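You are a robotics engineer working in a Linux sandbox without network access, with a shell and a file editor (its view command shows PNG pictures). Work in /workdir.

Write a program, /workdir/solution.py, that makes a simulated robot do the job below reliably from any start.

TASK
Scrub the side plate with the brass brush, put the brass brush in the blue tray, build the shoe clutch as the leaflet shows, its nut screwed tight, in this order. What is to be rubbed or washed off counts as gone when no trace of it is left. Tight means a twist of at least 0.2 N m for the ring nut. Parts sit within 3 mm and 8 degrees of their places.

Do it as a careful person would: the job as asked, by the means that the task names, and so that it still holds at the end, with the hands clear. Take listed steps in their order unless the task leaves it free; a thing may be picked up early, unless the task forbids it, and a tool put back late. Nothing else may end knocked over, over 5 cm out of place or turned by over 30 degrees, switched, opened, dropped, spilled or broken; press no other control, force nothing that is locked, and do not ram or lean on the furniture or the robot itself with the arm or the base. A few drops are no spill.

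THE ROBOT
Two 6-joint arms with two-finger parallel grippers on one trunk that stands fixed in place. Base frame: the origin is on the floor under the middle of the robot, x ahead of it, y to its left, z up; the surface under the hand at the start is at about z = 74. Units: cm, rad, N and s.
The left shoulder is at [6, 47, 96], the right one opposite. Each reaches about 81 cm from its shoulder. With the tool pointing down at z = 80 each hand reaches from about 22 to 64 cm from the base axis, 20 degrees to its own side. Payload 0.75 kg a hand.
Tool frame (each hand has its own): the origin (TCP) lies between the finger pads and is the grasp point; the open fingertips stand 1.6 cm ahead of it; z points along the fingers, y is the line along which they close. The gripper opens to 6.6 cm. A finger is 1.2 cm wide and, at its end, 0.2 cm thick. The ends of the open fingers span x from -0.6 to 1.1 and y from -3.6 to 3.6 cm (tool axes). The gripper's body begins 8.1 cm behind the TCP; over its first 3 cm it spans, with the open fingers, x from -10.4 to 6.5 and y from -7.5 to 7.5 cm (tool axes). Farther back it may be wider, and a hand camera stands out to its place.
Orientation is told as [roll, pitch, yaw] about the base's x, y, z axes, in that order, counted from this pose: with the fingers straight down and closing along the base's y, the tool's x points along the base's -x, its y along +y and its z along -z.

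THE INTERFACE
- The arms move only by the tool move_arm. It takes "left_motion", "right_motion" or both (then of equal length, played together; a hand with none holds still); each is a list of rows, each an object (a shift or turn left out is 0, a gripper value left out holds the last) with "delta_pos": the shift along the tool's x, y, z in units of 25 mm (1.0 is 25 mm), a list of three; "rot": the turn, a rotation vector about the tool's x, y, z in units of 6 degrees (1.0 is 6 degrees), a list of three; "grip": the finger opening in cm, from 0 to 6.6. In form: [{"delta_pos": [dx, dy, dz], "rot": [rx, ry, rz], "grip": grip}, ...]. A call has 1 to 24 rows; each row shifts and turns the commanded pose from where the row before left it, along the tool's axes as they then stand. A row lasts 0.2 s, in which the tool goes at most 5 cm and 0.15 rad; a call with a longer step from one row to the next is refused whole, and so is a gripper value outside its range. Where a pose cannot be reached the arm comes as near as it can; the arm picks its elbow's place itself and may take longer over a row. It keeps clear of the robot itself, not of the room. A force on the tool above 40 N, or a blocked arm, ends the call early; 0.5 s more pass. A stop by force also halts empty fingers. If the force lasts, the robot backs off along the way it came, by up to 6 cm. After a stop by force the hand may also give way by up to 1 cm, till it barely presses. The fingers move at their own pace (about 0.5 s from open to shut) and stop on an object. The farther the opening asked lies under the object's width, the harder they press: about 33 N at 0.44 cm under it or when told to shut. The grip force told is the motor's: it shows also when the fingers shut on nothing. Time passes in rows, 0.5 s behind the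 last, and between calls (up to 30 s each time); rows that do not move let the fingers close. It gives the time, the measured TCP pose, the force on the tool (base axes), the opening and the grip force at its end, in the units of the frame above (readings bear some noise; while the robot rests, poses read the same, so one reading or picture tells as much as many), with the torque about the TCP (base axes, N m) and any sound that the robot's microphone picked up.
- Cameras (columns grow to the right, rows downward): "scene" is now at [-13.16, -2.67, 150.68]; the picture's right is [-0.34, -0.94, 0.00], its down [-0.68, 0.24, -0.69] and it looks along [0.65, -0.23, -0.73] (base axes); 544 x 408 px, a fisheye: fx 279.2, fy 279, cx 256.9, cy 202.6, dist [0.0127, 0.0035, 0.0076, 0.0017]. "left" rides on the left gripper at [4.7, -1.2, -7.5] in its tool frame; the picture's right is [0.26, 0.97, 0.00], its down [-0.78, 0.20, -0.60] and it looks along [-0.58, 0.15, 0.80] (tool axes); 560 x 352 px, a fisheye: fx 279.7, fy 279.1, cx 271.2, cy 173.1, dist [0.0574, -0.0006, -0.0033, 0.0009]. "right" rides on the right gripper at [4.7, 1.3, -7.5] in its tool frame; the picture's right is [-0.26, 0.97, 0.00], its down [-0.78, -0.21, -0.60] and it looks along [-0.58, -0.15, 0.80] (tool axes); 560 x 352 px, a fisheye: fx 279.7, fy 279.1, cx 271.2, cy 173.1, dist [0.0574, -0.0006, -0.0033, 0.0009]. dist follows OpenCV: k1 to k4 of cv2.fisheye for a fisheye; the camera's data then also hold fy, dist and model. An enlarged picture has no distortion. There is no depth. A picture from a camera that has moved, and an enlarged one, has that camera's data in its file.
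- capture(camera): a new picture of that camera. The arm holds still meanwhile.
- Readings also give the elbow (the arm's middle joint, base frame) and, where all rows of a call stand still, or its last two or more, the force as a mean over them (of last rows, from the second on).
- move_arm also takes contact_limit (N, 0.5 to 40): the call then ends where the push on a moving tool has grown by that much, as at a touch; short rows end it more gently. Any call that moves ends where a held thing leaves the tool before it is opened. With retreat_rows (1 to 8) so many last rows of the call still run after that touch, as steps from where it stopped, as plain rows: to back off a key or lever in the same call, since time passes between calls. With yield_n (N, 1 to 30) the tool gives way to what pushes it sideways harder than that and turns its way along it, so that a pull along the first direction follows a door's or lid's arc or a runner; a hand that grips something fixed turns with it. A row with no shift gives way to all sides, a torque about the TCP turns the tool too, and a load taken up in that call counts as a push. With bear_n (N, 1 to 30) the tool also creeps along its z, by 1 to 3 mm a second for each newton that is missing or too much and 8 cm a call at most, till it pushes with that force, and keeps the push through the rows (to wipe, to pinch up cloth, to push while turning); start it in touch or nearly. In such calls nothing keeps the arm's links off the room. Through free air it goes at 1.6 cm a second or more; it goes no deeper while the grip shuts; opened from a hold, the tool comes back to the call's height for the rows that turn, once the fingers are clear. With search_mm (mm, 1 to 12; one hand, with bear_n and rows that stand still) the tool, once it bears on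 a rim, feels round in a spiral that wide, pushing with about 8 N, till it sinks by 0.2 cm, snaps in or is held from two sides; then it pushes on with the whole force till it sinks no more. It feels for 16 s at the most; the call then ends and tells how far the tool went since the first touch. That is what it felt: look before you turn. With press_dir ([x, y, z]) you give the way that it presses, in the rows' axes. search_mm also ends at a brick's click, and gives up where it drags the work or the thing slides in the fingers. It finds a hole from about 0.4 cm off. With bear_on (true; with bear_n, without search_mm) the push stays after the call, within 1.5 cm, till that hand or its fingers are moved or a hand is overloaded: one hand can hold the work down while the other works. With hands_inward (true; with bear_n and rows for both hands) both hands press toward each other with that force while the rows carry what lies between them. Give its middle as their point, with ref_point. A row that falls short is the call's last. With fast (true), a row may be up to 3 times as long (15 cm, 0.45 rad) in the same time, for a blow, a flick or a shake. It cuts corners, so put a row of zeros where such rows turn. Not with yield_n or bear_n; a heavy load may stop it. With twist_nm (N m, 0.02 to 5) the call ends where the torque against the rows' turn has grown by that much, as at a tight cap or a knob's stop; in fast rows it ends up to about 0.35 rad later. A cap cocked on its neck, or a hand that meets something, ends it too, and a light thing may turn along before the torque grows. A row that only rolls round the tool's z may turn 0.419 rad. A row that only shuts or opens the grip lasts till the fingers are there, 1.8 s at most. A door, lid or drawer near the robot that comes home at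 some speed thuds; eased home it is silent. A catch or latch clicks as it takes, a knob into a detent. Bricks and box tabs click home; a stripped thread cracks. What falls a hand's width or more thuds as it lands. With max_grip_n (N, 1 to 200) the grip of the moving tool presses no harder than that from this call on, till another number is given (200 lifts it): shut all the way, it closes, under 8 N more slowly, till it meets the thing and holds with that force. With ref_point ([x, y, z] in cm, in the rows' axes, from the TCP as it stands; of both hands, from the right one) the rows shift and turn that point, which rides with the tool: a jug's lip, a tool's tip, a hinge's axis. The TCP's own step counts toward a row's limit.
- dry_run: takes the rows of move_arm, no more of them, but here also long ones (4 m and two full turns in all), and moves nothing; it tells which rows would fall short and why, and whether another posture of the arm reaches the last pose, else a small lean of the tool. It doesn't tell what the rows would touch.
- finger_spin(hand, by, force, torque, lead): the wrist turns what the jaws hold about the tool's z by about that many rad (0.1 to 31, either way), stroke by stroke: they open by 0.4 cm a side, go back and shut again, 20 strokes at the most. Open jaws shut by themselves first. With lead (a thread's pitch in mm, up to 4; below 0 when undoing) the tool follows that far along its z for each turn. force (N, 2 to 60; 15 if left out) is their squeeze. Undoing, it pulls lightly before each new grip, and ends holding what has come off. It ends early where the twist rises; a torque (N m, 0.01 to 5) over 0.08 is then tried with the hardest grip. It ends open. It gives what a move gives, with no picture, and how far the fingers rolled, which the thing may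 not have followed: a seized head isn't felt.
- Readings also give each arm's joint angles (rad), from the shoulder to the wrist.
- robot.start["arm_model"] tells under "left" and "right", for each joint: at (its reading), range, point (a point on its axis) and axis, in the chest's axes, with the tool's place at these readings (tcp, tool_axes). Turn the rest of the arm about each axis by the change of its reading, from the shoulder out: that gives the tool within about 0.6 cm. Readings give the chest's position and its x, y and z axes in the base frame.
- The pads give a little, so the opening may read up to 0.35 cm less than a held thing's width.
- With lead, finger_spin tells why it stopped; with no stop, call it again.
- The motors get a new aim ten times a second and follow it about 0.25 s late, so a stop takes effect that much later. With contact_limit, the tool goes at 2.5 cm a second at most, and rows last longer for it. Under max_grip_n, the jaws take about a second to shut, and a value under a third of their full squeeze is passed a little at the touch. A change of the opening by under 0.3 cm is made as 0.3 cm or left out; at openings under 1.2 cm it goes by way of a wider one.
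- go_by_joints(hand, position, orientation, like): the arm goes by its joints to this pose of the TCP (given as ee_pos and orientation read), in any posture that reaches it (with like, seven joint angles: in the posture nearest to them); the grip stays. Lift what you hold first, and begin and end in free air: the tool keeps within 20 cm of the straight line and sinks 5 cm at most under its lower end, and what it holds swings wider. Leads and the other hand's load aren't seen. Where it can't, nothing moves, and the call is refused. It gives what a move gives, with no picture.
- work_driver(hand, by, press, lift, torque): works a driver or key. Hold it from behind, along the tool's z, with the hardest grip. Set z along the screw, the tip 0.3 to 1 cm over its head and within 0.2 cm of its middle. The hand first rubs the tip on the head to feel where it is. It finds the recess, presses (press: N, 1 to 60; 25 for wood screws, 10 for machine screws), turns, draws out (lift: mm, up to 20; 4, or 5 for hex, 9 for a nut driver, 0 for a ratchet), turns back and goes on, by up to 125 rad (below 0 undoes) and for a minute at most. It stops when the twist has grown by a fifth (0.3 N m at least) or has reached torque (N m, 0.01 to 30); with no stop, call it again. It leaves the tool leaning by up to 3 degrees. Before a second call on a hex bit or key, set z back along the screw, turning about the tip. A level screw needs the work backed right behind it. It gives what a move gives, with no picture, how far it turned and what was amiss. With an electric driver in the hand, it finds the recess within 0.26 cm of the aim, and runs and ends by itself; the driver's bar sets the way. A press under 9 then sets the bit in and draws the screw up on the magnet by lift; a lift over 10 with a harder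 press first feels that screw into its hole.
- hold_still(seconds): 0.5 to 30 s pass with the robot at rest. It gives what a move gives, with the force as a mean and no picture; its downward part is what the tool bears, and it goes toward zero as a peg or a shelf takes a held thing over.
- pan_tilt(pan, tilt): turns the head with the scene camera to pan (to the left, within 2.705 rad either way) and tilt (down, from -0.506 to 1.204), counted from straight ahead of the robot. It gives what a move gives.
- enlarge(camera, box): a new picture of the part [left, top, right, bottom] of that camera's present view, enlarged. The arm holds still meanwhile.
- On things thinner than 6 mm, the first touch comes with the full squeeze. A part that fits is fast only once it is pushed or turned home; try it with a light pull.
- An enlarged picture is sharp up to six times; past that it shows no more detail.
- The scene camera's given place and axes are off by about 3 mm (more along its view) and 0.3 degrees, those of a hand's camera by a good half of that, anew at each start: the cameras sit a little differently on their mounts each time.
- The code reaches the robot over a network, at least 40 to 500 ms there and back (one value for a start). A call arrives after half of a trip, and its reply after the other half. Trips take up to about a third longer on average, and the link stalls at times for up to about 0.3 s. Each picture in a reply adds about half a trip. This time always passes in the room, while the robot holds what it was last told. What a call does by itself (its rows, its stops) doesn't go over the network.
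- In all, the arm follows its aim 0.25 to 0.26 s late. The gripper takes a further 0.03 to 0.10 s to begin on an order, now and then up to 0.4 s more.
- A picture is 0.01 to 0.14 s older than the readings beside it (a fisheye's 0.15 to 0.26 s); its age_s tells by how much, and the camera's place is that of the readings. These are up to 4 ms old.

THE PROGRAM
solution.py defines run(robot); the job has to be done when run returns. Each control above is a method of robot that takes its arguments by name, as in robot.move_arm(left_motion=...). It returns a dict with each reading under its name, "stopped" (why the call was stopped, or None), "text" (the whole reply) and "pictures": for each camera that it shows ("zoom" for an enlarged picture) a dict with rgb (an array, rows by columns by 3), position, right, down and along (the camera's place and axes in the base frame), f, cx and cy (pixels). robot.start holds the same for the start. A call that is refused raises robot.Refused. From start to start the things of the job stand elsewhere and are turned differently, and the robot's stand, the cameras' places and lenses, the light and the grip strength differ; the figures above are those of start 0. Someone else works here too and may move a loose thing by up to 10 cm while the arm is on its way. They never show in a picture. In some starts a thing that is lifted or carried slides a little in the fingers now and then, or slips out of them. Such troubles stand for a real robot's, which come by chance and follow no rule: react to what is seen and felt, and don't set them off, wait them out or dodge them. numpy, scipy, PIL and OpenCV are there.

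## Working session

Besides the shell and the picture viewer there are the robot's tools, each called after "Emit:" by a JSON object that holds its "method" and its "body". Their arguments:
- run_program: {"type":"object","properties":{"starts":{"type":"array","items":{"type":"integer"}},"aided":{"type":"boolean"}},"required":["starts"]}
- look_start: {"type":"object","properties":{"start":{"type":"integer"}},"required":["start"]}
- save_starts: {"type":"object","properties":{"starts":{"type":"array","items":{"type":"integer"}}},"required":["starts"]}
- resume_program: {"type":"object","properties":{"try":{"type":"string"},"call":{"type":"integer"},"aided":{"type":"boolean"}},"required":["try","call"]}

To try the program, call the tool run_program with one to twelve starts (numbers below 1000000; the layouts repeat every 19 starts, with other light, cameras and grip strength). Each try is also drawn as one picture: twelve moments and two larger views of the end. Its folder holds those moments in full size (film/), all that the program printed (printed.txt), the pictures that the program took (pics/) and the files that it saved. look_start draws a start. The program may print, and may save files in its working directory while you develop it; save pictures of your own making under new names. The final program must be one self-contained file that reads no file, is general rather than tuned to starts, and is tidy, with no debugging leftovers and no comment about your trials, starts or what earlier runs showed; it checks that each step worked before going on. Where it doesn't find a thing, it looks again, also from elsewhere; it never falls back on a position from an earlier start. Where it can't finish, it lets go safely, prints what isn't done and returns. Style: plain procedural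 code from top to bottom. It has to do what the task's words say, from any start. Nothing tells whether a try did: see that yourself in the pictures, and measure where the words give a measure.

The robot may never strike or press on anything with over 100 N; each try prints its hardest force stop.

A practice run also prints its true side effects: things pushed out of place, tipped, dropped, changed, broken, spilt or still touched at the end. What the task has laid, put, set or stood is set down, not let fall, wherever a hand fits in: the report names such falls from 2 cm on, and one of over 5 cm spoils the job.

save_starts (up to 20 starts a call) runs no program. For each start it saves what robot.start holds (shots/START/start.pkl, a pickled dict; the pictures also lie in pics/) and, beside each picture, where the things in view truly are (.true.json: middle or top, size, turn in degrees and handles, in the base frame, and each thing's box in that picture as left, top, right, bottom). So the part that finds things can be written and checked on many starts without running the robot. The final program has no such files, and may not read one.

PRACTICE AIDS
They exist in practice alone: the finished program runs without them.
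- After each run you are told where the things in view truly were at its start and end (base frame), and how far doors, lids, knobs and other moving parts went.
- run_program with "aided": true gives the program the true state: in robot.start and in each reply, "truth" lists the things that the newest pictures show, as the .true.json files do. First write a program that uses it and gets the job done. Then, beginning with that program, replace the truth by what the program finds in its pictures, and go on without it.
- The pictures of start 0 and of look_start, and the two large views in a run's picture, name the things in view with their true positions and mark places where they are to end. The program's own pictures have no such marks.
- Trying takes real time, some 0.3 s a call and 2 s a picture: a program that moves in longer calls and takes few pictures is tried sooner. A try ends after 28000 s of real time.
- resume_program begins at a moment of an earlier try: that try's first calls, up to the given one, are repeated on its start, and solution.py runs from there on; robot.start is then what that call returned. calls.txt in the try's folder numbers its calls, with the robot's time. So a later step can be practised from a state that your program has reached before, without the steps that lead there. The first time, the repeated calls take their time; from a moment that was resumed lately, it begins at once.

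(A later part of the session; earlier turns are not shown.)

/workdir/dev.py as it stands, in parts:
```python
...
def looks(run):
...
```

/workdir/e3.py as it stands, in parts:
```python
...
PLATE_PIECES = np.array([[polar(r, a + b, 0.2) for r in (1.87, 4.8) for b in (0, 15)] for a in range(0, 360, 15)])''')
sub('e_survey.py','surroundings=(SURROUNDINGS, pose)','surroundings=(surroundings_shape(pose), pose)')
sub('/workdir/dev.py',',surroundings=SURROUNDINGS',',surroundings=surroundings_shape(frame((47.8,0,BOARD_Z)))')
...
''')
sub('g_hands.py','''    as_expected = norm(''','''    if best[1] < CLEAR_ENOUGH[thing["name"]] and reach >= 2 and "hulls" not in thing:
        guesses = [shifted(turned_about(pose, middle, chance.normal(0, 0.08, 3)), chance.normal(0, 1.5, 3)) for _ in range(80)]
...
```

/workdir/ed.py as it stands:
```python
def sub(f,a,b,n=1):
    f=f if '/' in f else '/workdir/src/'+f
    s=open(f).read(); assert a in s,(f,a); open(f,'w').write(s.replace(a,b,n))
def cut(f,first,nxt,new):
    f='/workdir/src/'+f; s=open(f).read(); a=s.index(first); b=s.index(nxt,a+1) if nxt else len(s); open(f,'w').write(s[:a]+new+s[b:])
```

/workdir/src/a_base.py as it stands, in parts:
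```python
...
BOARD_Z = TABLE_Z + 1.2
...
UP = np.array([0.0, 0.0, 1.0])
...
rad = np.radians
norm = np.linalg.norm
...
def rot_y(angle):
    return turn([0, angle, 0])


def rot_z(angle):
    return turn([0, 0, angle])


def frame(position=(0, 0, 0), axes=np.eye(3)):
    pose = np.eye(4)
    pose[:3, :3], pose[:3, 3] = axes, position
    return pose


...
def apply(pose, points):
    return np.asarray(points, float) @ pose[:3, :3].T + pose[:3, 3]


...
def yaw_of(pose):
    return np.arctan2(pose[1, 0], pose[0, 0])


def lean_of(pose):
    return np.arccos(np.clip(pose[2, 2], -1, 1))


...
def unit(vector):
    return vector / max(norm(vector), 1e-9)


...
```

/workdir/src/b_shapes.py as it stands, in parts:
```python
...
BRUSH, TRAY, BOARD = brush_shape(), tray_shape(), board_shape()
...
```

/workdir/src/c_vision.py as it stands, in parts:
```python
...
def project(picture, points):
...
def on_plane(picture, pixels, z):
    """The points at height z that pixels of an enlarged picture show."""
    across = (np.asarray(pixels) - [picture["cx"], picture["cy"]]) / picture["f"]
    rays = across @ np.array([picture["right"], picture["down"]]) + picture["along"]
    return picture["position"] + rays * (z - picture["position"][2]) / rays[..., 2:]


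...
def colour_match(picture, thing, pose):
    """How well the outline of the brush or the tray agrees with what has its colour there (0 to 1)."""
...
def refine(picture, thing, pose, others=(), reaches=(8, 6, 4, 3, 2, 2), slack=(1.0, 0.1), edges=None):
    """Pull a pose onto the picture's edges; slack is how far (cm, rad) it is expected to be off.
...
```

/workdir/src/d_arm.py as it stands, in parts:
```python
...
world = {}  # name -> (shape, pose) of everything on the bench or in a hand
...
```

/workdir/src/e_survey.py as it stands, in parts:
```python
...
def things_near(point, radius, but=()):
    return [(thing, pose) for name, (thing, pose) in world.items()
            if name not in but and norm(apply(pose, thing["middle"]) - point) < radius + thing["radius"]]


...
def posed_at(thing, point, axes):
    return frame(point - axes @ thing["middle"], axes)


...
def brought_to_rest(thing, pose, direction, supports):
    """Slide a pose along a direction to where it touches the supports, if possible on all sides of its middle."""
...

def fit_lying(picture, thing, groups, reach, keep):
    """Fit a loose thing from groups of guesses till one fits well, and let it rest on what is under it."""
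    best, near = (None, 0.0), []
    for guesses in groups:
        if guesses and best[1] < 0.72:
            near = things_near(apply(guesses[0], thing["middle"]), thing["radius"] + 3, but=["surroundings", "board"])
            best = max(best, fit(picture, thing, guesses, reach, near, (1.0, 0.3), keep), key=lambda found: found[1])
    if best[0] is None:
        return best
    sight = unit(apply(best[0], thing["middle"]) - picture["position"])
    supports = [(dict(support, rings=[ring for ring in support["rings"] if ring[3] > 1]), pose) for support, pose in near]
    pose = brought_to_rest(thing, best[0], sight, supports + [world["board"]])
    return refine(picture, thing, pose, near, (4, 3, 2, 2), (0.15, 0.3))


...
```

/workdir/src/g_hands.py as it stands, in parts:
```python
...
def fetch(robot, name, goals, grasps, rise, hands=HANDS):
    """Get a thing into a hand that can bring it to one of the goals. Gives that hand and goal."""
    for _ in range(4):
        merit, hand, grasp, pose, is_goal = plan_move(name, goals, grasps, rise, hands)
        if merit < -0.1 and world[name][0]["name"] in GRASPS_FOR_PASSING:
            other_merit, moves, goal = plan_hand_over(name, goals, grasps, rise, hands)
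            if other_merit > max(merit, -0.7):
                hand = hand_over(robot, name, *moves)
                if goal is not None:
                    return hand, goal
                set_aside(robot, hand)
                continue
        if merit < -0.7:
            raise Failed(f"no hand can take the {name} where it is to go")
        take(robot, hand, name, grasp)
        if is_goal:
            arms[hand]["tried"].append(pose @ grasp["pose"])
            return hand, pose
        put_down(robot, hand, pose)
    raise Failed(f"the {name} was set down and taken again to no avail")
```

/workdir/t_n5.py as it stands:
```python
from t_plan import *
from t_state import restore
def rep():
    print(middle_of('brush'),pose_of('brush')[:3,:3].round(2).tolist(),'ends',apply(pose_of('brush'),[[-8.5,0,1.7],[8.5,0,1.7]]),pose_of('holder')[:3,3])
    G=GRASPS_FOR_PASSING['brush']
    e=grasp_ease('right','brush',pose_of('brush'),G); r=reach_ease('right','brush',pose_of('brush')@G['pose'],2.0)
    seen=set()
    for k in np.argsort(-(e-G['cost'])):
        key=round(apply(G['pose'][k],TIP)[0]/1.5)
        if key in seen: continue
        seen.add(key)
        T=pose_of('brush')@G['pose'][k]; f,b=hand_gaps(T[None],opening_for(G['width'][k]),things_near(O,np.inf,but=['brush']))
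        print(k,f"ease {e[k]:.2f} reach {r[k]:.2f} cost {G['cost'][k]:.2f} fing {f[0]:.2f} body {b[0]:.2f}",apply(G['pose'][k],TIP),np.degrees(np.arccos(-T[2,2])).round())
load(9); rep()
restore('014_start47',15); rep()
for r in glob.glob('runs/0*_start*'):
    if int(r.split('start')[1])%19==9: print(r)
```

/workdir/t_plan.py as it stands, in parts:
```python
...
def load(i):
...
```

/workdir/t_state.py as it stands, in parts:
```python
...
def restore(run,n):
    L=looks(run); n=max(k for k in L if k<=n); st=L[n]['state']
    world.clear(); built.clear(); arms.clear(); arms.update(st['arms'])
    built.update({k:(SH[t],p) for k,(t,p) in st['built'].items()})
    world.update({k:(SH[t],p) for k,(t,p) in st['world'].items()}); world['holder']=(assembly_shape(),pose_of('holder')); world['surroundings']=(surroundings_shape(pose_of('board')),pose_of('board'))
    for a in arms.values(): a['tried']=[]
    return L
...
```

```bash
cd /workdir; cat > t_n7.py <<'EOF'
from t_state import *
import dev,t_plan,os
def test(tag,pic,P,q0,truth=None):
    near=things_near(apply(P,BRUSH['middle']),12,but=['surroundings','board','brush'])
    sight=unit(apply(P,BRUSH['middle'])-pic['position'])
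    sup=[(dict(s,rings=[r for r in s['rings'] if r[3]>1]),p) for s,p in near]
    A,qa=refine(pic,BRUSH,brought_to_rest(BRUSH,P,sight,sup+[world['board']]),near,(4,3,2,2),(0.15,0.3))
    flat=posed_at(BRUSH,apply(P,BRUSH['middle']),rot_z(yaw_of(P))@rot_y(rad(-5.5)))
    B,qb=refine(pic,BRUSH,brought_to_rest(BRUSH,flat,sight,[world['board']]),near,(6,4,3,2,2),(0.15,0.15,0.15,0.01,0.01,0.1))
    print(tag,f'fit {q0:.2f} lean {np.degrees(lean_of(P)):.0f}',apply(P,BRUSH['middle']),f'rest {qa:.2f} c{colour_match(pic,BRUSH,A):.2f} l{np.degrees(lean_of(A)):.0f}',apply(A,BRUSH['middle']),f'flat {qb:.2f} c{colour_match(pic,BRUSH,B):.2f}',apply(B,BRUSH['middle']),truth)
F=[]; f0=dev.fit
def spy(*a,**k):
    x=f0(*a,**k); F.append((a[0],a[1],x)); return x
dev.fit=spy; t_plan.load(9); dev.fit=f0
for pic,th,(p,q) in F:
    if th is BRUSH: test('9',pic,p,q)
for d in sorted(glob.glob('runs/01[0-4]_*')):
    if not os.path.exists(d+'/looks.pkl'): continue
    L=looks(d[5:]); c=0
    for n,r in L.items():
        fs=[f for f in r['fits'] if f[0]=='brush']
        if r['camera']=='scene' and fs and n<60 and c<1:
            c+=1; restore(d[5:],max(n,min(k for k in L if 'tray' in L[k]['state']['world'])))
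            _,P,q=max(fs,key=lambda f:f[2]); test(d[5:],r['pic'],P,q,[(t['centre'],t['tilt']) for t in r['truth'] if t['name']=='brass brush'])
EOF
python3 t_n7.py 2>&1 | cut -c1-220
```

```text
9 fit 0.81 lean 10 [63.86 -9.59 76.63] rest 0.76 c0.89 l10 [64.89 -9.81 75.65] flat 0.70 c0.89 [63.81 -9.6  76.68] None
010_start1 fit 0.82 lean 20 [37.9   1.53 76.36] rest 0.81 c0.91 l20 [37.25  1.51 77.35] flat 0.35 c0.79 [37.36  1.6  77.13] [([37.3, 1.4, 76.9], 23)]
010_start11 fit 0.73 lean 87 [35.7   2.98 76.17] rest 0.81 c0.88 l87 [35.86  2.99 75.91] flat 0.29 c0.71 [35.4   2.97 76.44] [([35.9, 2.5, 76.0], 90)]
010_start13 fit 0.79 lean 4 [33.92  3.99 77.14] rest 0.77 c0.95 l4 [33.86  3.99 77.24] flat 0.31 c0.79 [34.36  4.02 76.48] [([34.0, 3.3, 76.8], 0)]
010_start14 fit 0.80 lean 8 [36.85 -9.44 76.68] rest 0.81 c0.95 l7 [36.84 -9.45 76.74] flat 0.73 c0.95 [36.89 -9.47 76.66] [([36.6, -9.5, 76.3], 6)]
010_start16 fit 0.84 lean 3 [37.15  0.55 77.41] rest 0.83 c0.95 l2 [37.32  0.52 77.16] flat 0.33 c0.76 [37.68  0.48 76.62] [([37.3, 1.0, 76.8], 0)]
010_start17 fit 0.80 lean 2 [43.97 -1.31 76.51] rest 0.82 c0.87 l1 [43.44 -1.32 77.24] flat 0.79 c0.85 [44.08 -1.43 76.53] [([43.2, -1.4, 76.8], 0)]
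010_start2 fit 0.76 lean 100 [29.3  -2.43 75.83] rest 0.77 c0.93 l99 [29.51 -2.43 75.43] flat 0.35 c0.64 [29.12 -2.46 76.35] [([29.9, -2.7, 75.5], 101)]
010_start3 fit 0.84 lean 3 [37.29  6.38 77.31] rest 0.86 c0.96 l3 [37.31  6.38 77.29] flat 0.30 c0.77 [37.73  6.35 76.63] [([37.3, 6.0, 76.8], 0)]
010_start4 fit 0.82 lean 4 [ 37.71 -20.1   76.19] rest 0.84 c0.96 l3 [ 37.78 -20.15  76.1 ] flat 0.73 c0.95 [ 37.74 -20.07  76.14] [([37.9, -20.2, 75.5], 1)]
010_start6 fit 0.82 lean 4 [40.11 -6.17 76.62] rest 0.83 c0.91 l2 [39.75 -6.1  77.17] flat 0.35 c0.78 [40.21 -6.2  76.45] [([39.8, -6.2, 76.8], 0)]
010_start7 fit 0.85 lean 3 [37.56 -8.93 77.2 ] rest 0.85 c0.95 l2 [37.66 -9.   77.06] flat 0.78 c0.96 [37.93 -8.9  76.68] [([37.3, -9.0, 76.8], 0)]
010_start8 fit 0.78 lean 16 [34.25 -4.65 76.99] rest 0.70 c0.91 l18 [34.66 -4.71 76.32] flat 0.43 c0.83 [34.56 -4.69 76.47] [([34.7, -4.3, 76.1], 14)]
011_start19 fit 0.84 lean 4 [30.69 -2.33 76.11] rest 0.79 c0.94 l5 [30.78 -2.35 75.96] flat 0.35 c0.78 [30.44 -2.25 76.52] [([30.7, -2.0, 75.5], 1)]
011_start20 fit 0.50 lean 26 [37.13  1.24 77.56] rest 0.48 c0.76 l29 [36.62  1.22 78.36] flat 0.28 c0.61 [37.44  1.29 77.17] [([37.3, 1.4, 76.9], 23)]
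011_start22 fit 0.83 lean 3 [37.81  6.02 77.19] rest 0.86 c0.95 l2 [37.79  6.02 77.24] flat 0.32 c0.78 [38.17  5.98 76.64] [([37.3, 6.0, 76.8], 0)]
011_start23 fit 0.80 lean 4 [ 37.6  -19.72  76.41] rest 0.84 c0.91 l3 [ 37.9  -19.81  75.97] flat 0.32 c0.78 [ 37.78 -19.79  76.12] [([37.9, -20.2, 75.5], 1)]
011_start24 fit 0.84 lean 3 [32.28 -3.67 76.79] rest 0.85 c0.95 l2 [32.13 -3.69 77.04] flat 0.77 c0.96 [32.34 -3.62 76.69] [([32.3, -4.0, 76.8], 0)]
011_start25 fit 0.84 lean 4 [39.87 -6.11 76.72] rest 0.84 c0.93 l2 [39.57 -6.06 77.19] flat 0.33 c0.79 [40.04 -6.15 76.47] [([39.8, -6.2, 76.8], 0)]
011_start26 fit 0.87 lean 4 [37.22 -9.28 77.58] rest 0.75 c0.58 l4 [37.63 -9.4  77.  ] flat 0.66 c0.58 [37.85 -9.43 76.65] [([37.3, -9.0, 76.8], 0)]
011_start30 fit 0.74 lean 88 [36.34  2.52 76.02] rest 0.80 c0.90 l87 [36.42  2.53 75.9 ] flat 0.27 c0.73 [35.96  2.5  76.42] [([35.9, 2.5, 76.0], 90)]
011_start33 fit 0.82 lean 9 [36.93 -9.98 76.71] rest 0.80 c0.96 l8 [36.9  -9.98 76.77] flat 0.73 c0.96 [36.98 -9.98 76.65] [([36.6, -9.5, 76.3], 6)]
011_start34 fit 0.84 lean 4 [40.9   7.17 77.17] rest 0.84 c0.94 l3 [40.94  7.2  77.12] flat 0.30 c0.76 [41.1   7.15 76.87] [([41.5, 7.8, 76.8], 0)]
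011_start36 fit 0.78 lean 1 [43.31 -1.35 76.74] rest 0.83 c0.89 l0 [42.98 -1.35 77.19] flat 0.71 c0.87 [43.53 -1.36 76.47] [([43.2, -1.4, 76.8], 0)]
011_start37 fit 0.81 lean 13 [38.1  -4.33 76.4 ] rest 0.81 c0.94 l12 [38.1  -4.35 76.43] flat 0.31 c0.79 [37.88 -4.25 76.63] [([37.7, -3.9, 75.9], 12)]
014_start38 fit 0.88 lean 3 [30.67 -2.17 75.72] rest 0.81 c0.94 l2 [30.52 -2.14 75.98] flat 0.77 c0.94 [30.19 -2.07 76.55] [([30.7, -2.0, 75.5], 1)]
014_start39 fit 0.84 lean 20 [37.97  1.54 76.85] rest 0.81 c0.91 l20 [37.63  1.54 77.33] flat 0.33 c0.81 [37.76  1.62 77.12] [([37.3, 1.4, 76.9], 23)]
014_start40 fit 0.81 lean 99 [29.6  -3.42 76.12] rest 0.80 c0.91 l99 [30.   -3.42 75.39] flat 0.35 c0.63 [29.54 -3.4  76.43] [([29.9, -2.7, 75.5], 101)]
014_start41 fit 0.90 lean 2 [37.07  6.83 77.21] rest 0.86 c0.96 l3 [37.06  6.81 77.23] flat 0.30 c0.78 [37.46  6.79 76.61] [([37.3, 6.0, 76.8], 0)]
014_start43 fit 0.89 lean 2 [32.43 -4.36 77.41] rest 0.85 c0.94 l1 [32.55 -4.37 77.22] flat 0.29 c0.78 [32.88 -4.39 76.62] [([32.3, -4.0, 76.8], 0)]
014_start44 fit 0.88 lean 4 [40.37 -6.37 77.57] rest 0.79 c0.95 l4 [40.68 -6.42 77.14] flat 0.32 c0.80 [41.18 -6.52 76.45] [([39.8, -6.2, 76.8], 0)]
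014_start47 fit 0.77 lean 17 [62.96 -8.86 76.43] rest 0.68 c0.87 l15 [61.22 -8.64 78.13] flat 0.28 c0.50 [62.8  -8.77 76.68] [([62.8, -8.7, 76.3], 6)]
014_start49 fit 0.83 lean 87 [35.29  3.35 76.72] rest 0.80 c0.91 l86 [35.81  3.38 75.93] flat 0.28 c0.73 [35.39  3.35 76.42] [([35.9, 2.6, 76.0], 90)]
014_start52 fit 0.88 lean 6 [36.44 -9.27 77.12] rest 0.81 c0.94 l6 [36.73 -9.32 76.68] flat 0.79 c0.94 [36.73 -9.33 76.69] [([36.6, -9.5, 76.3], 6)]
014_start53 fit 0.91 lean 2 [41.62  7.91 77.35] rest 0.86 c0.96 l2 [41.78  7.92 77.15] flat 0.30 c0.75 [41.94  7.88 76.9 ] [([41.5, 7.8, 76.8], 0)]
014_start55 fit 0.87 lean 1 [42.87 -1.31 77.01] rest 0.81 c0.95 l1 [42.78 -1.31 77.12] flat 0.39 c0.79 [43.28 -1.32 76.44] [([43.2, -1.4, 76.8], 0)]
014_start56 fit 0.89 lean 10 [37.26 -3.41 76.65] rest 0.81 c0.94 l11 [37.51 -3.44 76.3 ] flat 0.71 c0.93 [37.2  -3.34 76.62] [([37.7, -3.9, 75.9], 12)]
```

```bash
cd /workdir; python3 - <<'EOF'
s=open('t_n7.py').read()
s=s.replace("    flat=posed_at(BRUSH,apply(P,BRUSH['middle']),rot_z(yaw_of(P))@rot_y(rad(-5.5)))\n","    tail,tip=(on_plane(pic,project(pic,apply(P,[x,0,1.68])),BOARD_Z+z) for x,z in ((-8.5,0.35),(8.5,2.0)))\n    flat=frame((tail+tip)/2,rot_z(np.arctan2(*(tip-tail)[1::-1]))@rot_y(rad(-5.5)))@frame(-1.68*UP)\n")
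s=s.replace("brought_to_rest(BRUSH,flat,sight,[world['board']]),near,(6,4,3,2,2),(0.15,0.15,0.15,0.01,0.01,0.1))","flat,near,(6,4,3,2,2),(0.3,0.3,0.1,0.01,0.01,0.03))")
s=s.replace("f'flat {qb:.2f} c","f'flat {qb:.2f} l{np.degrees(lean_of(B)):.0f} c")
open('t_n7.py','w').write(s)
EOF
python3 t_n7.py 2>&1 | cut -c1-220 | grep -E "^9|start47|start14|start33|start52|start56|start8|start37|start1 |start39|start38|start4 |start43"
```

```text
9 fit 0.81 lean 10 [63.86 -9.59 76.63] rest 0.76 c0.89 l10 [64.89 -9.81 75.65] flat 0.69 l6 c0.89 [63.89 -9.62 76.6 ] None
010_start1 fit 0.82 lean 20 [37.9   1.53 76.36] rest 0.81 c0.91 l20 [37.25  1.51 77.35] flat 0.40 l6 c0.81 [37.68  1.49 76.58] [([37.3, 1.4, 76.9], 23)]
010_start14 fit 0.80 lean 8 [36.85 -9.44 76.68] rest 0.81 c0.95 l7 [36.84 -9.45 76.74] flat 0.73 l5 c0.96 [36.94 -9.48 76.6 ] [([36.6, -9.5, 76.3], 6)]
010_start4 fit 0.82 lean 4 [ 37.71 -20.1   76.19] rest 0.84 c0.96 l3 [ 37.78 -20.15  76.1 ] flat 0.73 l5 c0.94 [ 37.43 -20.06  76.6 ] [([37.9, -20.2, 75.5], 1)]
010_start8 fit 0.78 lean 16 [34.25 -4.65 76.99] rest 0.70 c0.91 l18 [34.66 -4.71 76.32] flat 0.45 l5 c0.86 [34.54 -4.72 76.58] [([34.7, -4.3, 76.1], 14)]
011_start33 fit 0.82 lean 9 [36.93 -9.98 76.71] rest 0.80 c0.96 l8 [36.9  -9.98 76.77] flat 0.73 l5 c0.94 [ 37.04 -10.02  76.59] [([36.6, -9.5, 76.3], 6)]
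011_start37 fit 0.81 lean 13 [38.1  -4.33 76.4 ] rest 0.81 c0.94 l12 [38.1  -4.35 76.43] flat 0.67 l6 c0.93 [38.05 -4.42 76.6 ] [([37.7, -3.9, 75.9], 12)]
014_start38 fit 0.88 lean 3 [30.67 -2.17 75.72] rest 0.81 c0.94 l2 [30.52 -2.14 75.98] flat 0.78 l6 c0.93 [30.17 -2.05 76.58] [([30.7, -2.0, 75.5], 1)]
014_start39 fit 0.84 lean 20 [37.97  1.54 76.85] rest 0.81 c0.91 l20 [37.63  1.54 77.33] flat 0.41 l6 c0.82 [38.05  1.52 76.58] [([37.3, 1.4, 76.9], 23)]
014_start43 fit 0.89 lean 2 [32.43 -4.36 77.41] rest 0.85 c0.94 l1 [32.55 -4.37 77.22] flat 0.75 l5 c0.95 [32.93 -4.22 76.6 ] [([32.3, -4.0, 76.8], 0)]
014_start47 fit 0.77 lean 17 [62.96 -8.86 76.43] rest 0.68 c0.87 l15 [61.22 -8.64 78.13] flat 0.77 l5 c0.90 [62.8  -8.86 76.57] [([62.8, -8.7, 76.3], 6)]
014_start52 fit 0.88 lean 6 [36.44 -9.27 77.12] rest 0.81 c0.94 l6 [36.73 -9.32 76.68] flat 0.77 l6 c0.95 [36.78 -9.34 76.61] [([36.6, -9.5, 76.3], 6)]
014_start56 fit 0.89 lean 10 [37.26 -3.41 76.65] rest 0.81 c0.94 l11 [37.51 -3.44 76.3 ] flat 0.71 l6 c0.93 [37.21 -3.33 76.59] [([37.7, -3.9, 75.9], 12)]
```

```bash
cd /workdir; cat > e4.py <<'EOF'
from ed import *
sub('e_survey.py','''def fit_lying(''','''def flat_on_board(picture, pose):
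    """The pose in which the brush looks as in this one, but lies on the board on its tail and its bristles."""
    tail, tip = (on_plane(picture, project(picture, apply(pose, [x, 0, 1.68])), BOARD_Z + z) for x, z in ((-8.5, 0.35), (8.5, 2.0)))
    return frame((tail + tip) / 2, rot_z(np.arctan2(*(tip - tail)[1::-1])) @ rot_y(rad(-5.5))) @ frame(-1.68 * UP)


def fit_lying(''')
sub('e_survey.py','''    return refine(picture, thing, pose, near, (4, 3, 2, 2), (0.15, 0.3))
''','''    resting = refine(picture, thing, pose, near, (4, 3, 2, 2), (0.15, 0.3))
    if thing is BRUSH and norm((pose - best[0])[:3, 3]) > 1.2:
        flat = refine(picture, thing, flat_on_board(picture, best[0]), near, (6, 4, 3, 2, 2), (0.3, 0.3, 0.1, 0.01, 0.01, 0.03))
        return flat if flat[1] > resting[1] - 0.1 else resting
    return resting
''')
sub('g_hands.py','        if merit < -0.7:\n','        if merit < -1:\n')
EOF
python3 e4.py; python3 build.py log_tail.py; (python3 fake.py 9 > /tmp/f9.txt 2>&1 & python3 fake.py 6 > /tmp/f6.txt 2>&1; wait); tail -n 3 /tmp/f9.txt; tail -n 3 /tmp/f6.txt; grep -E "FAILED|> plan_|drag" /tmp/fake9/log.txt | cut -c1-140 | head -20; sed -i 's/^restore.*47.*$//' t_n5.py; python3 t_n5.py | head -7
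```

```text
2288 lines
Not sure: the nut is down on the drum, but the twist was not felt to grow enough.
The job is done.
sim 875 calls 514 pics 187 cpu 30 real min 43
Not sure: the nut is down on the drum, but the twist was not felt to grow enough.
The job is done.
sim 876 calls 527 pics 193 cpu 31 real min 44
[5 7]    -> plan_move left merit -4.17 p11>p5 to [36.2   6.92 77.3 ] yaw 0 goal True cpu0.2
[5 7]    -> plan_hand_over merit -0.14 right at [38.7   4.66 88.77] goal False cpu0.6
[34 47]    -> plan_move left merit 0.96 p5>p5 to [36.94 25.06 73.56] yaw -150 goal False cpu0.5
[54 78]    -> plan_move left merit 1.45 p10>p5 to [36.2   6.92 77.3 ] yaw 0 goal True cpu0.0
[173 304]    -> plan_move right merit 1.20 p41>p40 to [54.18 -7.83 79.1 ] yaw 120 goal True cpu0.3
[196 335]    -> plan_move right merit 1.03 p39>p40 to [54.18 -7.83 79.1 ] yaw -120 goal True cpu0.1
[223 375]    -> plan_move right merit 0.17 p6>p5 to [ 32.98 -19.38  75.2 ] yaw -0 goal False cpu0.9
[241 398]    -> plan_move left merit 0.56 p47>p47 to [54.18 -7.83 79.1 ] yaw -0 goal True cpu1.0
[265 434]    -> plan_move right merit 1.36 p28>p28 to [54.18 -7.83 86.  ] yaw -0 goal True cpu0.4
[290 465]    -> plan_move right merit 1.20 p54>p54 to [54.18 -7.83 78.6 ] yaw -50 goal True cpu2.0
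[327 518]    -> plan_move right merit 1.00 p39>p40 to [54.18 -7.83 84.4 ] yaw -0 goal True cpu3.4
[63.89 -9.62 76.6 ] [[0.05, 1.0, -0.01], [-0.99, 0.05, 0.1], [0.1, 0.0, 1.0]] ends [[ 63.47  -1.19  75.57]
 [ 64.31 -18.09  77.23]] [54.18 -7.83 75.2 ]
896 ease 0.15 reach 0.45 cost 0.55 fing 0.06 body 1.14 [6.35 0.1  0.83] 31.0
743 ease -0.08 reach -0.04 cost 0.38 fing 0.09 body 0.21 [3.38 0.07 0.91] 23.0
701 ease -0.32 reach -0.32 cost 0.38 fing -0.10 body -1.81 [-2.49  0.07  2.01] 52.0
595 ease -0.36 reach -0.36 cost 0.37 fing -0.17 body -2.45 [1.06 0.05 0.91] 43.0
692 ease -0.38 reach -0.38 cost 0.36 fing -0.13 body -0.15 [-2.24  0.07  2.01] 28.0
```

```bash
cd /workdir; cp solution.py sol_016.py; rm -rf src_bak9; cp -r src src_bak9
```

```text
(no output)
```

Emit:
{"method": "run_program", "body": {"starts": [57,60,61,63,64,65,66,67,69,70,72,74], "aided": true}}

```text
start 57: the program ran to its end; ended at 1105 s after 638 calls; force stops 0; side effects: none; picture: runs/016_start57/film.png
truly, at the start (base frame, cm): brass brush middle [30.7, -2.0, 75.5], turned -101.0 degrees; side plate middle [38.0, 17.6, 76.7], turned -90.0 degrees; tin top [53.1, 25.2, 75.6], turned -90.0 degrees; clutch shoe middle [60.7, -9.2, 75.9], turned 40.0 degrees; clutch shoe middle [42.0, -18.3, 75.9], turned -38.0 degrees; clutch shoe middle [30.1, -15.4, 75.4], turned -69.0 degrees; clutch drum middle [57.9, -22.4, 77.6], turned 81.0 degrees; ring nut middle [35.8, 9.4, 75.8], turned -102.0 degrees; blue tray middle [53.1, 25.2, 76.1], turned -90.0 degrees; blue work shirt middle [70.2, 43.4, 78.8], its own corners (two of the hem, then the upper outer ends) [[69.8, 52.8, 74.8], [72.1, 42.2, 74.6], [57.5, 51.9, 75.6], [76.5, 50.1, 74.5]], the middle of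 its top edge [66.4, 32.4, 74.8], 12% lying open; orange washing basket middle [67.9, 42.7, 78.2], turned -93.0 degrees; shoe clutch board middle [47.8, 3.0, 75.4], turned -90.0 degrees; drive plate on its holder middle [53.3, 3.0, 80.1], turned -90.0 degrees
truly, at the end (base frame, cm): brass brush middle [53.4, 24.9, 76.7], turned -180.0 degrees; side plate middle [53.4, 3.0, 80.1], turned 120.0 degrees; tin top [53.2, 25.1, 75.6], turned -90.0 degrees; clutch shoe middle [50.6, 4.2, 79.2], turned 119.0 degrees; clutch drum middle [53.4, 3.0, 81.0], turned 145.0 degrees; ring nut middle [53.4, 3.0, 84.0], turned -56.0 degrees; blue tray middle [53.2, 25.1, 76.1], turned -90.0 degrees
Trouble: the plate does not go on
The job is done.

start 60: the program ran to its end; ended at 1044 s after 553 calls; force stops 0; side effects: none; picture: runs/016_start60/film.png
truly, at the start (base frame, cm): brass brush middle [37.3, 6.0, 76.8], turned -90.0 degrees; side plate middle [38.0, 22.6, 76.7], turned -90.0 degrees; tin top [53.1, 30.2, 75.6], turned -90.0 degrees; clutch shoe middle [47.6, -5.5, 75.9], turned -38.0 degrees; clutch shoe middle [39.7, -19.2, 75.7], turned 131.0 degrees; clutch shoe middle [31.0, -14.1, 75.7], turned 91.0 degrees; clutch drum middle [56.6, -17.8, 77.6], turned 160.0 degrees; ring nut middle [59.7, -2.2, 75.8], turned -174.0 degrees; blue tray middle [53.1, 30.2, 76.1], turned -90.0 degrees; shoe clutch board middle [47.8, 8.0, 75.4], turned -90.0 degrees; drive plate on its holder middle [53.3, 8.0, 80.1], turned -90.0 degrees; orange washing basket middle [70.6, 48.5, 78.2], turned -87.0 degrees
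truly, at the end (base frame, cm): brass brush middle [53.5, 29.6, 76.7], turned 1.0 degrees; side plate middle [53.5, 7.8, 80.1], turned 120.0 degrees; tin top [53.3, 30.0, 75.6], turned -90.0 degrees; clutch shoe middle [50.7, 9.0, 79.2], turned 119.0 degrees; clutch shoe middle [55.9, 9.7, 79.2], turned -1.0 degrees; clutch drum middle [53.5, 7.8, 81.0], turned -175.0 degrees; ring nut middle [53.5, 7.8, 84.0], turned 175.0 degrees; blue tray middle [53.3, 30.0, 76.1], turned -90.0 degrees
Trouble: the plate has slipped out of the left hand
The job is done.

start 61: the program ran to its end; ended at 549 s after 375 calls; force stops 0; side effects: none; picture: runs/016_start61/film.png
truly, at the start (base frame, cm): brass brush middle [37.9, -20.2, 75.5], turned -85.0 degrees; side plate middle [38.0, 17.6, 76.7], turned -90.0 degrees; tin top [53.1, 25.2, 75.6], turned -90.0 degrees; clutch shoe middle [44.6, -8.3, 75.9], turned -104.0 degrees; clutch shoe middle [44.9, -19.7, 75.9], turned -112.0 degrees; clutch shoe middle [31.0, -20.2, 75.6], turned 115.0 degrees; clutch drum middle [57.5, -16.2, 77.6], turned -90.0 degrees; ring nut middle [32.5, -0.7, 75.8], turned 97.0 degrees; shoe clutch board middle [47.8, 3.0, 75.4], turned -90.0 degrees; drive plate on its holder middle [53.3, 3.0, 80.1], turned -90.0 degrees; blue tray middle [53.1, 25.2, 76.1], turned -90.0 degrees
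truly, at the end (base frame, cm): brass brush middle [54.0, 25.1, 76.7], turned 178.0 degrees; side plate middle [38.3, 17.3, 76.8], turned -85.0 degrees; tin top [53.5, 25.3, 75.6], turned -90.0 degrees; clutch shoe middle [44.9, 2.1, 76.9], turned -153.0 degrees; clutch shoe middle [55.8, 4.9, 79.2], turned 0.0 degrees; clutch shoe middle [53.7, -0.1, 79.2], turned -120.0 degrees; clutch drum middle [57.5, -16.2, 77.6], turned -90.0 degrees; ring nut middle [32.5, -0.7, 75.8], turned 97.0 degrees; blue tray middle [53.5, 25.3, 76.1], turned -90.0 degrees
Trouble: the shoe 2 is not clear to see in the right hand
Trouble: the shoe 2 has slipped out of the right hand
Trouble: no hand can take the shoe 2 where it is to go
Trouble: no hand can take the shoe 2 where it is to go
Trouble: no hand can take the shoe 2 where it is to go
Trouble: no hand can take the shoe 2 where it is to go
Trouble: no hand can take the shoe 2 where it is to go
Trouble: no hand can take the shoe 2 where it is to go
Trouble: no hand can take the shoe 2 where it is to go
Trouble: no hand can take the shoe 2 where it is to go
Trouble: no hand can take the shoe 2 where it is to go
Trouble: no hand can take the shoe 2 where it is to go
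Trouble: no hand can take the shoe 2 where it is to go
Trouble: no hand can take the shoe 2 where it is to go
Trouble: no hand can take the shoe 2 where it is to go
Trouble: no hand can take the shoe 2 where it is to go
Not done: fitting the parts, screwing the nut tight.

start 63: the program ran to its end; ended at 1154 s after 673 calls; force stops 3, the hardest at 40 N; side effects: none; picture: runs/016_start63/film.png
truly, at the start (base frame, cm): brass brush middle [39.8, -6.2, 76.8], turned -131.0 degrees; side plate middle [43.0, 7.6, 76.7], turned -90.0 degrees; tin top [58.1, 15.2, 75.6], turned -90.0 degrees; clutch shoe middle [49.4, -19.2, 75.9], turned 164.0 degrees; clutch shoe middle [51.0, -31.4, 75.9], turned 90.0 degrees; clutch shoe middle [40.0, -26.0, 75.9], turned -38.0 degrees; clutch drum middle [61.0, -27.9, 77.6], turned -178.0 degrees; ring nut middle [62.7, 4.3, 75.8], turned -176.0 degrees; shoe clutch board middle [52.8, -7.0, 75.4], turned -90.0 degrees; drive plate on its holder middle [58.3, -7.0, 80.1], turned -90.0 degrees; blue tray middle [58.1, 15.2, 76.1], turned -90.0 degrees
truly, at the end (base frame, cm): brass brush middle [59.2, 14.8, 76.7], turned 180.0 degrees; side plate middle [58.8, -6.7, 80.1], turned -119.0 degrees; tin top [58.2, 15.2, 75.6], turned -90.0 degrees; clutch shoe middle [55.9, -5.7, 79.2], turned 121.0 degrees; clutch shoe middle [59.2, -9.8, 79.2], turned -119.0 degrees; clutch shoe middle [61.1, -4.9, 79.2], turned 1.0 degrees; clutch drum middle [58.8, -6.8, 81.0], turned 168.0 degrees; ring nut middle [58.8, -6.8, 84.0], turned -168.0 degrees
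Trouble: the shoe 3 does not go on its second pin
Trouble: the right arm did not get through: stopped in row 3 (right hand): the force on the tool passed its limit at 40 N (the readings are from after the stop); the commanded pose is now the measured one
Trouble: the plate lies 0.3 cm beside and 0.1 cm above its seat
The job is done.

start 64: the program ran to its end; ended at 985 s after 653 calls; force stops 0; side effects: none; picture: runs/016_start64/film.png
truly, at the start (base frame, cm): brass brush middle [37.3, -9.0, 76.8], turned -90.0 degrees; side plate middle [38.0, 7.6, 76.7], turned -90.0 degrees; tin top [53.1, 15.2, 75.6], turned -90.0 degrees; clutch shoe middle [45.0, -19.7, 75.9], turned -114.0 degrees; clutch shoe middle [32.1, -13.7, 75.9], turned -14.0 degrees; clutch shoe middle [30.8, -23.2, 75.7], turned 33.0 degrees; clutch drum middle [48.6, -32.5, 77.6], turned 87.0 degrees; ring nut middle [52.2, 7.2, 75.8], turned -73.0 degrees; blue tray middle [53.1, 15.2, 76.1], turned -90.0 degrees; shoe clutch board middle [47.8, -7.0, 75.4], turned -90.0 degrees; drive plate on its holder middle [53.3, -7.0, 80.1], turned -90.0 degrees; orange washing basket middle [63.3, 32.6, 78.2], turned -91.0 degrees; blue work shirt middle [65.6, 33.4, 78.8], its own corners (two of the hem, then the upper outer ends) [[64.9, 42.8, 74.8], [67.5, 32.3, 74.6], [52.7, 41.5, 75.6], [71.7, 40.2, 74.5]], the middle of its top edge [62.1, 22.3, 74.8], 12% lying open
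truly, at the end (base frame, cm): brass brush middle [54.2, 15.1, 76.7], turned -180.0 degrees; side plate middle [53.5, -7.0, 80.1], turned -120.0 degrees; tin top [53.2, 15.2, 75.6], turned -90.0 degrees; clutch shoe middle [53.8, -10.1, 79.2], turned -120.0 degrees; clutch shoe middle [50.6, -5.9, 79.2], turned 119.0 degrees; clutch shoe middle [55.8, -5.2, 79.2], turned 0.0 degrees; clutch drum middle [53.4, -7.0, 81.0], turned 168.0 degrees; ring nut middle [53.4, -7.0, 84.0], turned 173.0 degrees; orange washing basket middle [63.7, 32.4, 78.2], turned -90.0 degrees
Trouble: the shoe 2 does not go on its second pin
Not sure: the side plate may still show a trace of rust.
Not sure: the nut is down on the drum, but the twist was not felt to grow enough.
The job is done.

start 65: the program ran to its end; ended at 1236 s after 798 calls; force stops 1, the hardest at 40 N; side effects: none; picture: runs/016_start65/film.png
truly, at the start (base frame, cm): brass brush middle [34.7, -4.3, 76.1], turned 45.0 degrees; side plate middle [38.0, 17.6, 76.7], turned -90.0 degrees; tin top [53.1, 25.2, 75.6], turned -90.0 degrees; clutch shoe middle [47.5, -10.6, 75.9], turned -38.0 degrees; clutch shoe middle [42.0, -18.3, 75.9], turned -38.0 degrees; clutch shoe middle [33.0, -18.9, 75.9], turned 175.0 degrees; clutch drum middle [56.5, -22.2, 77.6], turned 0.0 degrees; ring nut middle [39.6, 24.9, 75.8], turned -92.0 degrees; shoe clutch board middle [47.8, 3.0, 75.4], turned -90.0 degrees; drive plate on its holder middle [53.3, 3.0, 80.1], turned -90.0 degrees; blue tray middle [53.1, 25.2, 76.1], turned -90.0 degrees
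truly, at the end (base frame, cm): brass brush middle [52.9, 25.6, 76.7], turned -1.0 degrees; side plate middle [53.5, 2.9, 80.1], turned 0.0 degrees; tin top [53.2, 25.4, 75.6], turned -90.0 degrees; clutch shoe middle [53.9, -0.1, 79.2], turned -120.0 degrees; clutch shoe middle [50.7, 4.2, 79.2], turned 120.0 degrees; clutch drum middle [53.5, 2.9, 81.0], turned -38.0 degrees; ring nut middle [53.5, 2.9, 84.0], turned 129.0 degrees; blue tray middle [53.2, 25.4, 76.1], turned -90.0 degrees
Trouble: the plate is not where it was seen
Trouble: the shoe 2 is not where it was seen
Trouble: the plate has slipped out of the left hand
Trouble: the plate has slipped out of the left hand
Trouble: the fingers shut to 3.7 cm on the plate
Trouble: the drum lies so in the hand that its place is out of reach
Not sure: the side plate may still show a trace of rust.
Not sure: the nut is down on the drum, but the twist was not felt to grow enough.
The job is done.

start 66: the program ran to its end; ended at 565 s after 445 calls; force stops 0; side effects: none; picture: runs/016_start66/film.png
truly, at the start (base frame, cm): brass brush middle [62.8, -8.7, 76.3], turned -88.0 degrees; side plate middle [38.0, 7.6, 76.7], turned -90.0 degrees; tin top [54.5, 15.9, 75.6], turned -88.0 degrees; clutch shoe middle [36.1, -21.3, 75.9], turned 62.0 degrees; clutch shoe middle [37.3, -8.1, 75.9], turned 45.0 degrees; clutch shoe middle [33.4, -30.4, 75.9], turned 38.0 degrees; clutch drum middle [49.7, -22.2, 77.6], turned 12.0 degrees; ring nut middle [49.0, 3.4, 75.8], turned 25.0 degrees; blue tray middle [54.5, 15.9, 76.1], turned -88.0 degrees; shoe clutch board middle [47.8, -7.0, 75.4], turned -90.0 degrees; drive plate on its holder middle [53.3, -7.0, 80.1], turned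 -90.0 degrees
truly, at the end (base frame, cm): brass brush middle [54.9, 15.6, 76.7], turned -177.0 degrees; side plate middle [53.3, -6.9, 80.7], turned -118.0 degrees; tin top [54.6, 15.9, 75.6], turned -88.0 degrees; clutch shoe middle [50.6, -5.7, 79.2], turned 119.0 degrees; clutch shoe middle [53.8, -9.9, 79.2], turned -120.0 degrees; clutch shoe middle [55.9, -5.1, 79.2], turned 0.0 degrees; clutch drum middle [49.7, -22.2, 77.6], turned 12.0 degrees; ring nut middle [49.1, 3.4, 75.8], turned 25.0 degrees; blue tray middle [54.6, 15.9, 76.1], turned -88.0 degrees
Trouble: the brush is not clear to see in the left hand
Trouble: the fingers do not get around the shoe 3
Trouble: the right arm did not get through: out of reach
Trouble: the fingers do not get around the shoe 3
Trouble: the plate lies 0.4 cm beside and 1.0 cm above its seat
Trouble: no hand can take the plate where it is to go
Trouble: no hand can take the plate where it is to go
Trouble: no hand can take the plate where it is to go
Trouble: no hand can take the plate where it is to go
Trouble: no hand can take the plate where it is to go
Trouble: no hand can take the plate where it is to go
Trouble: no hand can take the plate where it is to go
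Trouble: no hand can take the plate where it is to go
Trouble: no hand can take the plate where it is to go
Trouble: no hand can take the plate where it is to go
Trouble: no hand can take the plate where it is to go
Not done: fitting the parts, screwing the nut tight.

start 67: the program ran to its end; ended at 822 s after 570 calls; force stops 1, the hardest at 40 N; side effects: none; picture: runs/016_start67/film.png
truly, at the start (base frame, cm): brass brush middle [40.6, -0.1, 76.3], turned 85.0 degrees; side plate middle [38.0, 17.6, 76.7], turned -90.0 degrees; tin top [53.1, 25.2, 75.6], turned -90.0 degrees; clutch shoe middle [32.6, -1.3, 75.9], turned 56.0 degrees; clutch shoe middle [44.8, -20.1, 75.9], turned 20.0 degrees; clutch shoe middle [34.6, -22.0, 75.9], turned -37.0 degrees; clutch drum middle [57.8, -22.5, 77.6], turned 7.0 degrees; ring nut middle [32.5, -9.0, 75.8], turned -27.0 degrees; shoe clutch board middle [47.8, 3.0, 75.4], turned -90.0 degrees; drive plate on its holder middle [53.3, 3.0, 80.1], turned -90.0 degrees; blue tray middle [53.1, 25.2, 76.1], turned -90.0 degrees
truly, at the end (base frame, cm): brass brush middle [53.0, 25.3, 76.7], turned 1.0 degrees; side plate middle [53.1, 3.4, 80.1], turned 0.0 degrees; tin top [53.0, 25.4, 75.6], turned -90.0 degrees; clutch shoe middle [55.6, 5.2, 79.2], turned 0.0 degrees; clutch shoe middle [50.4, 4.6, 79.2], turned 119.0 degrees; clutch shoe middle [53.6, 0.4, 79.2], turned -120.0 degrees; clutch drum middle [53.2, 3.4, 81.0], turned 12.0 degrees; ring nut middle [53.2, 3.4, 84.0], turned -55.0 degrees; blue tray middle [53.0, 25.4, 76.1], turned -90.0 degrees; orange washing basket middle [64.5, 43.8, 78.2], turned -93.0 degrees; blue work shirt middle [66.8, 44.5,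 78.8], its own corners (two of the hem, then the upper outer ends) [[66.4, 53.9, 74.8], [68.7, 43.3, 74.6], [54.2, 53.1, 75.6], [73.1, 51.1, 74.5]], the middle of its top edge [62.9, 33.5, 74.8], 12% lying open
The job is done.

start 69: the program ran to its end; ended at 1121 s after 591 calls; force stops 1, the hardest at 40 N; side effects: none; picture: runs/016_start69/film.png
truly, at the start (base frame, cm): brass brush middle [39.0, -2.5, 76.0], turned -106.0 degrees; side plate middle [38.0, 17.6, 76.7], turned -90.0 degrees; tin top [53.1, 25.2, 75.6], turned -90.0 degrees; clutch shoe middle [47.6, -10.5, 75.9], turned -38.0 degrees; clutch shoe middle [46.6, -24.4, 75.4], turned 50.0 degrees; clutch shoe middle [32.5, -17.2, 75.9], turned -95.0 degrees; clutch drum middle [58.7, -13.9, 77.6], turned -172.0 degrees; ring nut middle [32.5, 23.9, 75.8], turned -77.0 degrees; shoe clutch board middle [47.8, 3.0, 75.4], turned -90.0 degrees; drive plate on its holder middle [53.3, 3.0, 80.1], turned -90.0 degrees; blue tray middle [53.1, 25.2, 76.1], turned -90.0 degrees
truly, at the end (base frame, cm): brass brush middle [54.0, 24.9, 76.7], turned 179.0 degrees; side plate middle [53.5, 3.1, 80.1], turned 0.0 degrees; tin top [53.2, 25.1, 75.6], turned -90.0 degrees; clutch shoe middle [53.8, 0.0, 79.2], turned -120.0 degrees; clutch shoe middle [50.6, 4.3, 79.2], turned 119.0 degrees; clutch shoe middle [55.9, 4.9, 79.2], turned 0.0 degrees; clutch drum middle [53.5, 3.1, 81.0], turned 159.0 degrees; ring nut middle [53.5, 3.0, 84.0], turned -35.0 degrees; blue tray middle [53.2, 25.1, 76.1], turned -90.0 degrees
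Trouble: the brush is not where it was seen
The job is done.

start 70: the program ran to its end; ended at 1096 s after 627 calls; force stops 0; side effects: none; picture: runs/016_start70/film.png
truly, at the start (base frame, cm): brass brush middle [34.0, 3.3, 76.8], turned -122.0 degrees; side plate middle [38.0, 17.6, 76.7], turned -90.0 degrees; tin top [53.1, 25.2, 75.6], turned -90.0 degrees; clutch shoe middle [32.5, -14.2, 75.9], turned -73.0 degrees; clutch shoe middle [42.1, -18.2, 75.9], turned -38.0 degrees; clutch shoe middle [31.5, -23.8, 75.5], turned 14.0 degrees; clutch drum middle [57.5, -16.2, 77.6], turned -90.0 degrees; ring nut middle [57.6, -7.5, 75.8], turned -175.0 degrees; shoe clutch board middle [47.8, 3.0, 75.4], turned -90.0 degrees; drive plate on its holder middle [53.3, 3.0, 80.1], turned -90.0 degrees; blue tray middle [53.1, 25.2, 76.1], turned -90.0 degrees
truly, at the end (base frame, cm): brass brush middle [53.2, 25.2, 76.7], turned 178.0 degrees; side plate middle [53.4, 3.0, 80.1], turned -120.0 degrees; tin top [53.9, 25.6, 75.6], turned -91.0 degrees; clutch shoe middle [55.8, 4.8, 79.2], turned 0.0 degrees; clutch shoe middle [53.8, 0.0, 79.2], turned -120.0 degrees; clutch shoe middle [50.6, 4.2, 79.2], turned 120.0 degrees; clutch drum middle [53.4, 3.0, 81.0], turned -138.0 degrees; ring nut middle [53.4, 3.0, 84.0], turned 144.0 degrees; blue tray middle [53.9, 25.6, 76.1], turned -91.0 degrees; orange washing basket middle [62.8, 44.0, 78.2], turned -91.0 degrees; blue work shirt middle [65.0, 44.8, 78.8], its own corners (two of the hem, then the upper outer ends) [[64.3, 54.2, 74.8], [67.0, 43.7, 74.6], [52.0, 52.8, 75.6], [71.1, 51.7, 74.5]], the middle of its top edge [61.7, 33.7, 74.8], 12% lying open
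Trouble: the plate is not where it was seen
Trouble: the plate does not lie as it did
Trouble: the plate has slipped out of the left hand
The job is done.

start 72: the program ran to its end; ended at 1042 s after 732 calls; force stops 5, the hardest at 40 N; side effects: none; picture: runs/016_start72/film.png
truly, at the start (base frame, cm): brass brush middle [41.5, 7.8, 76.8], turned -90.0 degrees; side plate middle [43.0, 27.6, 76.7], turned -90.0 degrees; tin top [58.1, 35.2, 75.6], turned -90.0 degrees; clutch shoe middle [52.6, -0.6, 75.9], turned -38.0 degrees; clutch shoe middle [50.1, -9.8, 75.9], turned 109.0 degrees; clutch shoe middle [40.0, -12.8, 75.9], turned -71.0 degrees; clutch drum middle [62.5, -6.2, 77.6], turned -90.0 degrees; ring nut middle [56.2, 28.5, 75.8], turned 108.0 degrees; blue tray middle [58.1, 35.2, 76.1], turned -90.0 degrees; shoe clutch board middle [52.8, 13.0, 75.4], turned -90.0 degrees; drive plate on its holder middle [58.3, 13.0, 80.1], turned -90.0 degrees
truly, at the end (base frame, cm): brass brush middle [59.4, 35.3, 76.7], turned -179.0 degrees; side plate middle [58.2, 13.1, 80.1], turned -118.0 degrees; tin top [58.4, 35.1, 75.6], turned -90.0 degrees; clutch shoe middle [60.5, 15.0, 79.2], turned 2.0 degrees; clutch shoe middle [55.3, 14.3, 79.2], turned 121.0 degrees; clutch shoe middle [58.6, 10.1, 79.2], turned -118.0 degrees; clutch drum middle [58.2, 13.1, 81.0], turned -62.0 degrees; ring nut middle [58.2, 13.1, 84.0], turned 32.0 degrees; blue tray middle [58.4, 35.1, 76.1], turned -90.0 degrees
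Trouble: the shoe 3 lies 0.0 cm beside and 1.3 cm above its seat
Trouble: the left arm did not get through: stopped in row 3 (left hand): the force on the tool passed its limit at 40 N (the readings are from after the stop); the commanded pose is now the measured one
Trouble: the plate has slipped out of the left hand
The job is done.

start 74: the program ran to its end; ended at 949 s after 632 calls; force stops 0; side effects: none; picture: runs/016_start74/film.png
truly, at the start (base frame, cm): brass brush middle [43.2, -1.4, 76.8], turned -45.0 degrees; side plate middle [43.0, 12.6, 76.7], turned -90.0 degrees; tin top [58.1, 20.2, 75.6], turned -90.0 degrees; clutch shoe middle [43.2, -14.5, 75.9], turned 149.0 degrees; clutch shoe middle [50.9, -29.2, 75.6], turned -15.0 degrees; clutch shoe middle [36.8, -25.1, 75.9], turned -146.0 degrees; clutch drum middle [62.5, -21.2, 77.6], turned -90.0 degrees; ring nut middle [51.8, 8.9, 75.8], turned -160.0 degrees; shoe clutch board middle [52.8, -2.0, 75.4], turned -90.0 degrees; drive plate on its holder middle [58.3, -2.0, 80.1], turned -90.0 degrees; blue tray middle [58.1, 20.2, 76.1], turned -90.0 degrees; shoe clutch leaflet middle [82.6, -7.0, 87.3], turned -92.0 degrees; orange washing basket middle [69.8, 38.4, 78.2], turned -88.0 degrees
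truly, at the end (base frame, cm): brass brush middle [58.7, 20.0, 76.7], turned 1.0 degrees; side plate middle [58.6, -1.8, 80.1], turned 0.0 degrees; tin top [58.4, 20.3, 75.6], turned -90.0 degrees; clutch shoe middle [55.8, -0.7, 79.2], turned 119.0 degrees; clutch shoe middle [59.0, -4.9, 79.2], turned -120.0 degrees; clutch shoe middle [61.0, 0.0, 79.2], turned 0.0 degrees; clutch drum middle [58.6, -1.8, 81.0], turned -16.0 degrees; ring nut middle [58.6, -1.9, 84.0], turned -178.0 degrees
Trouble: the shoe 2 is not where it was seen
Trouble: the plate has slipped out of the left hand
Not sure: the nut is down on the drum, but the twist was not felt to grow enough.
The job is done.
```

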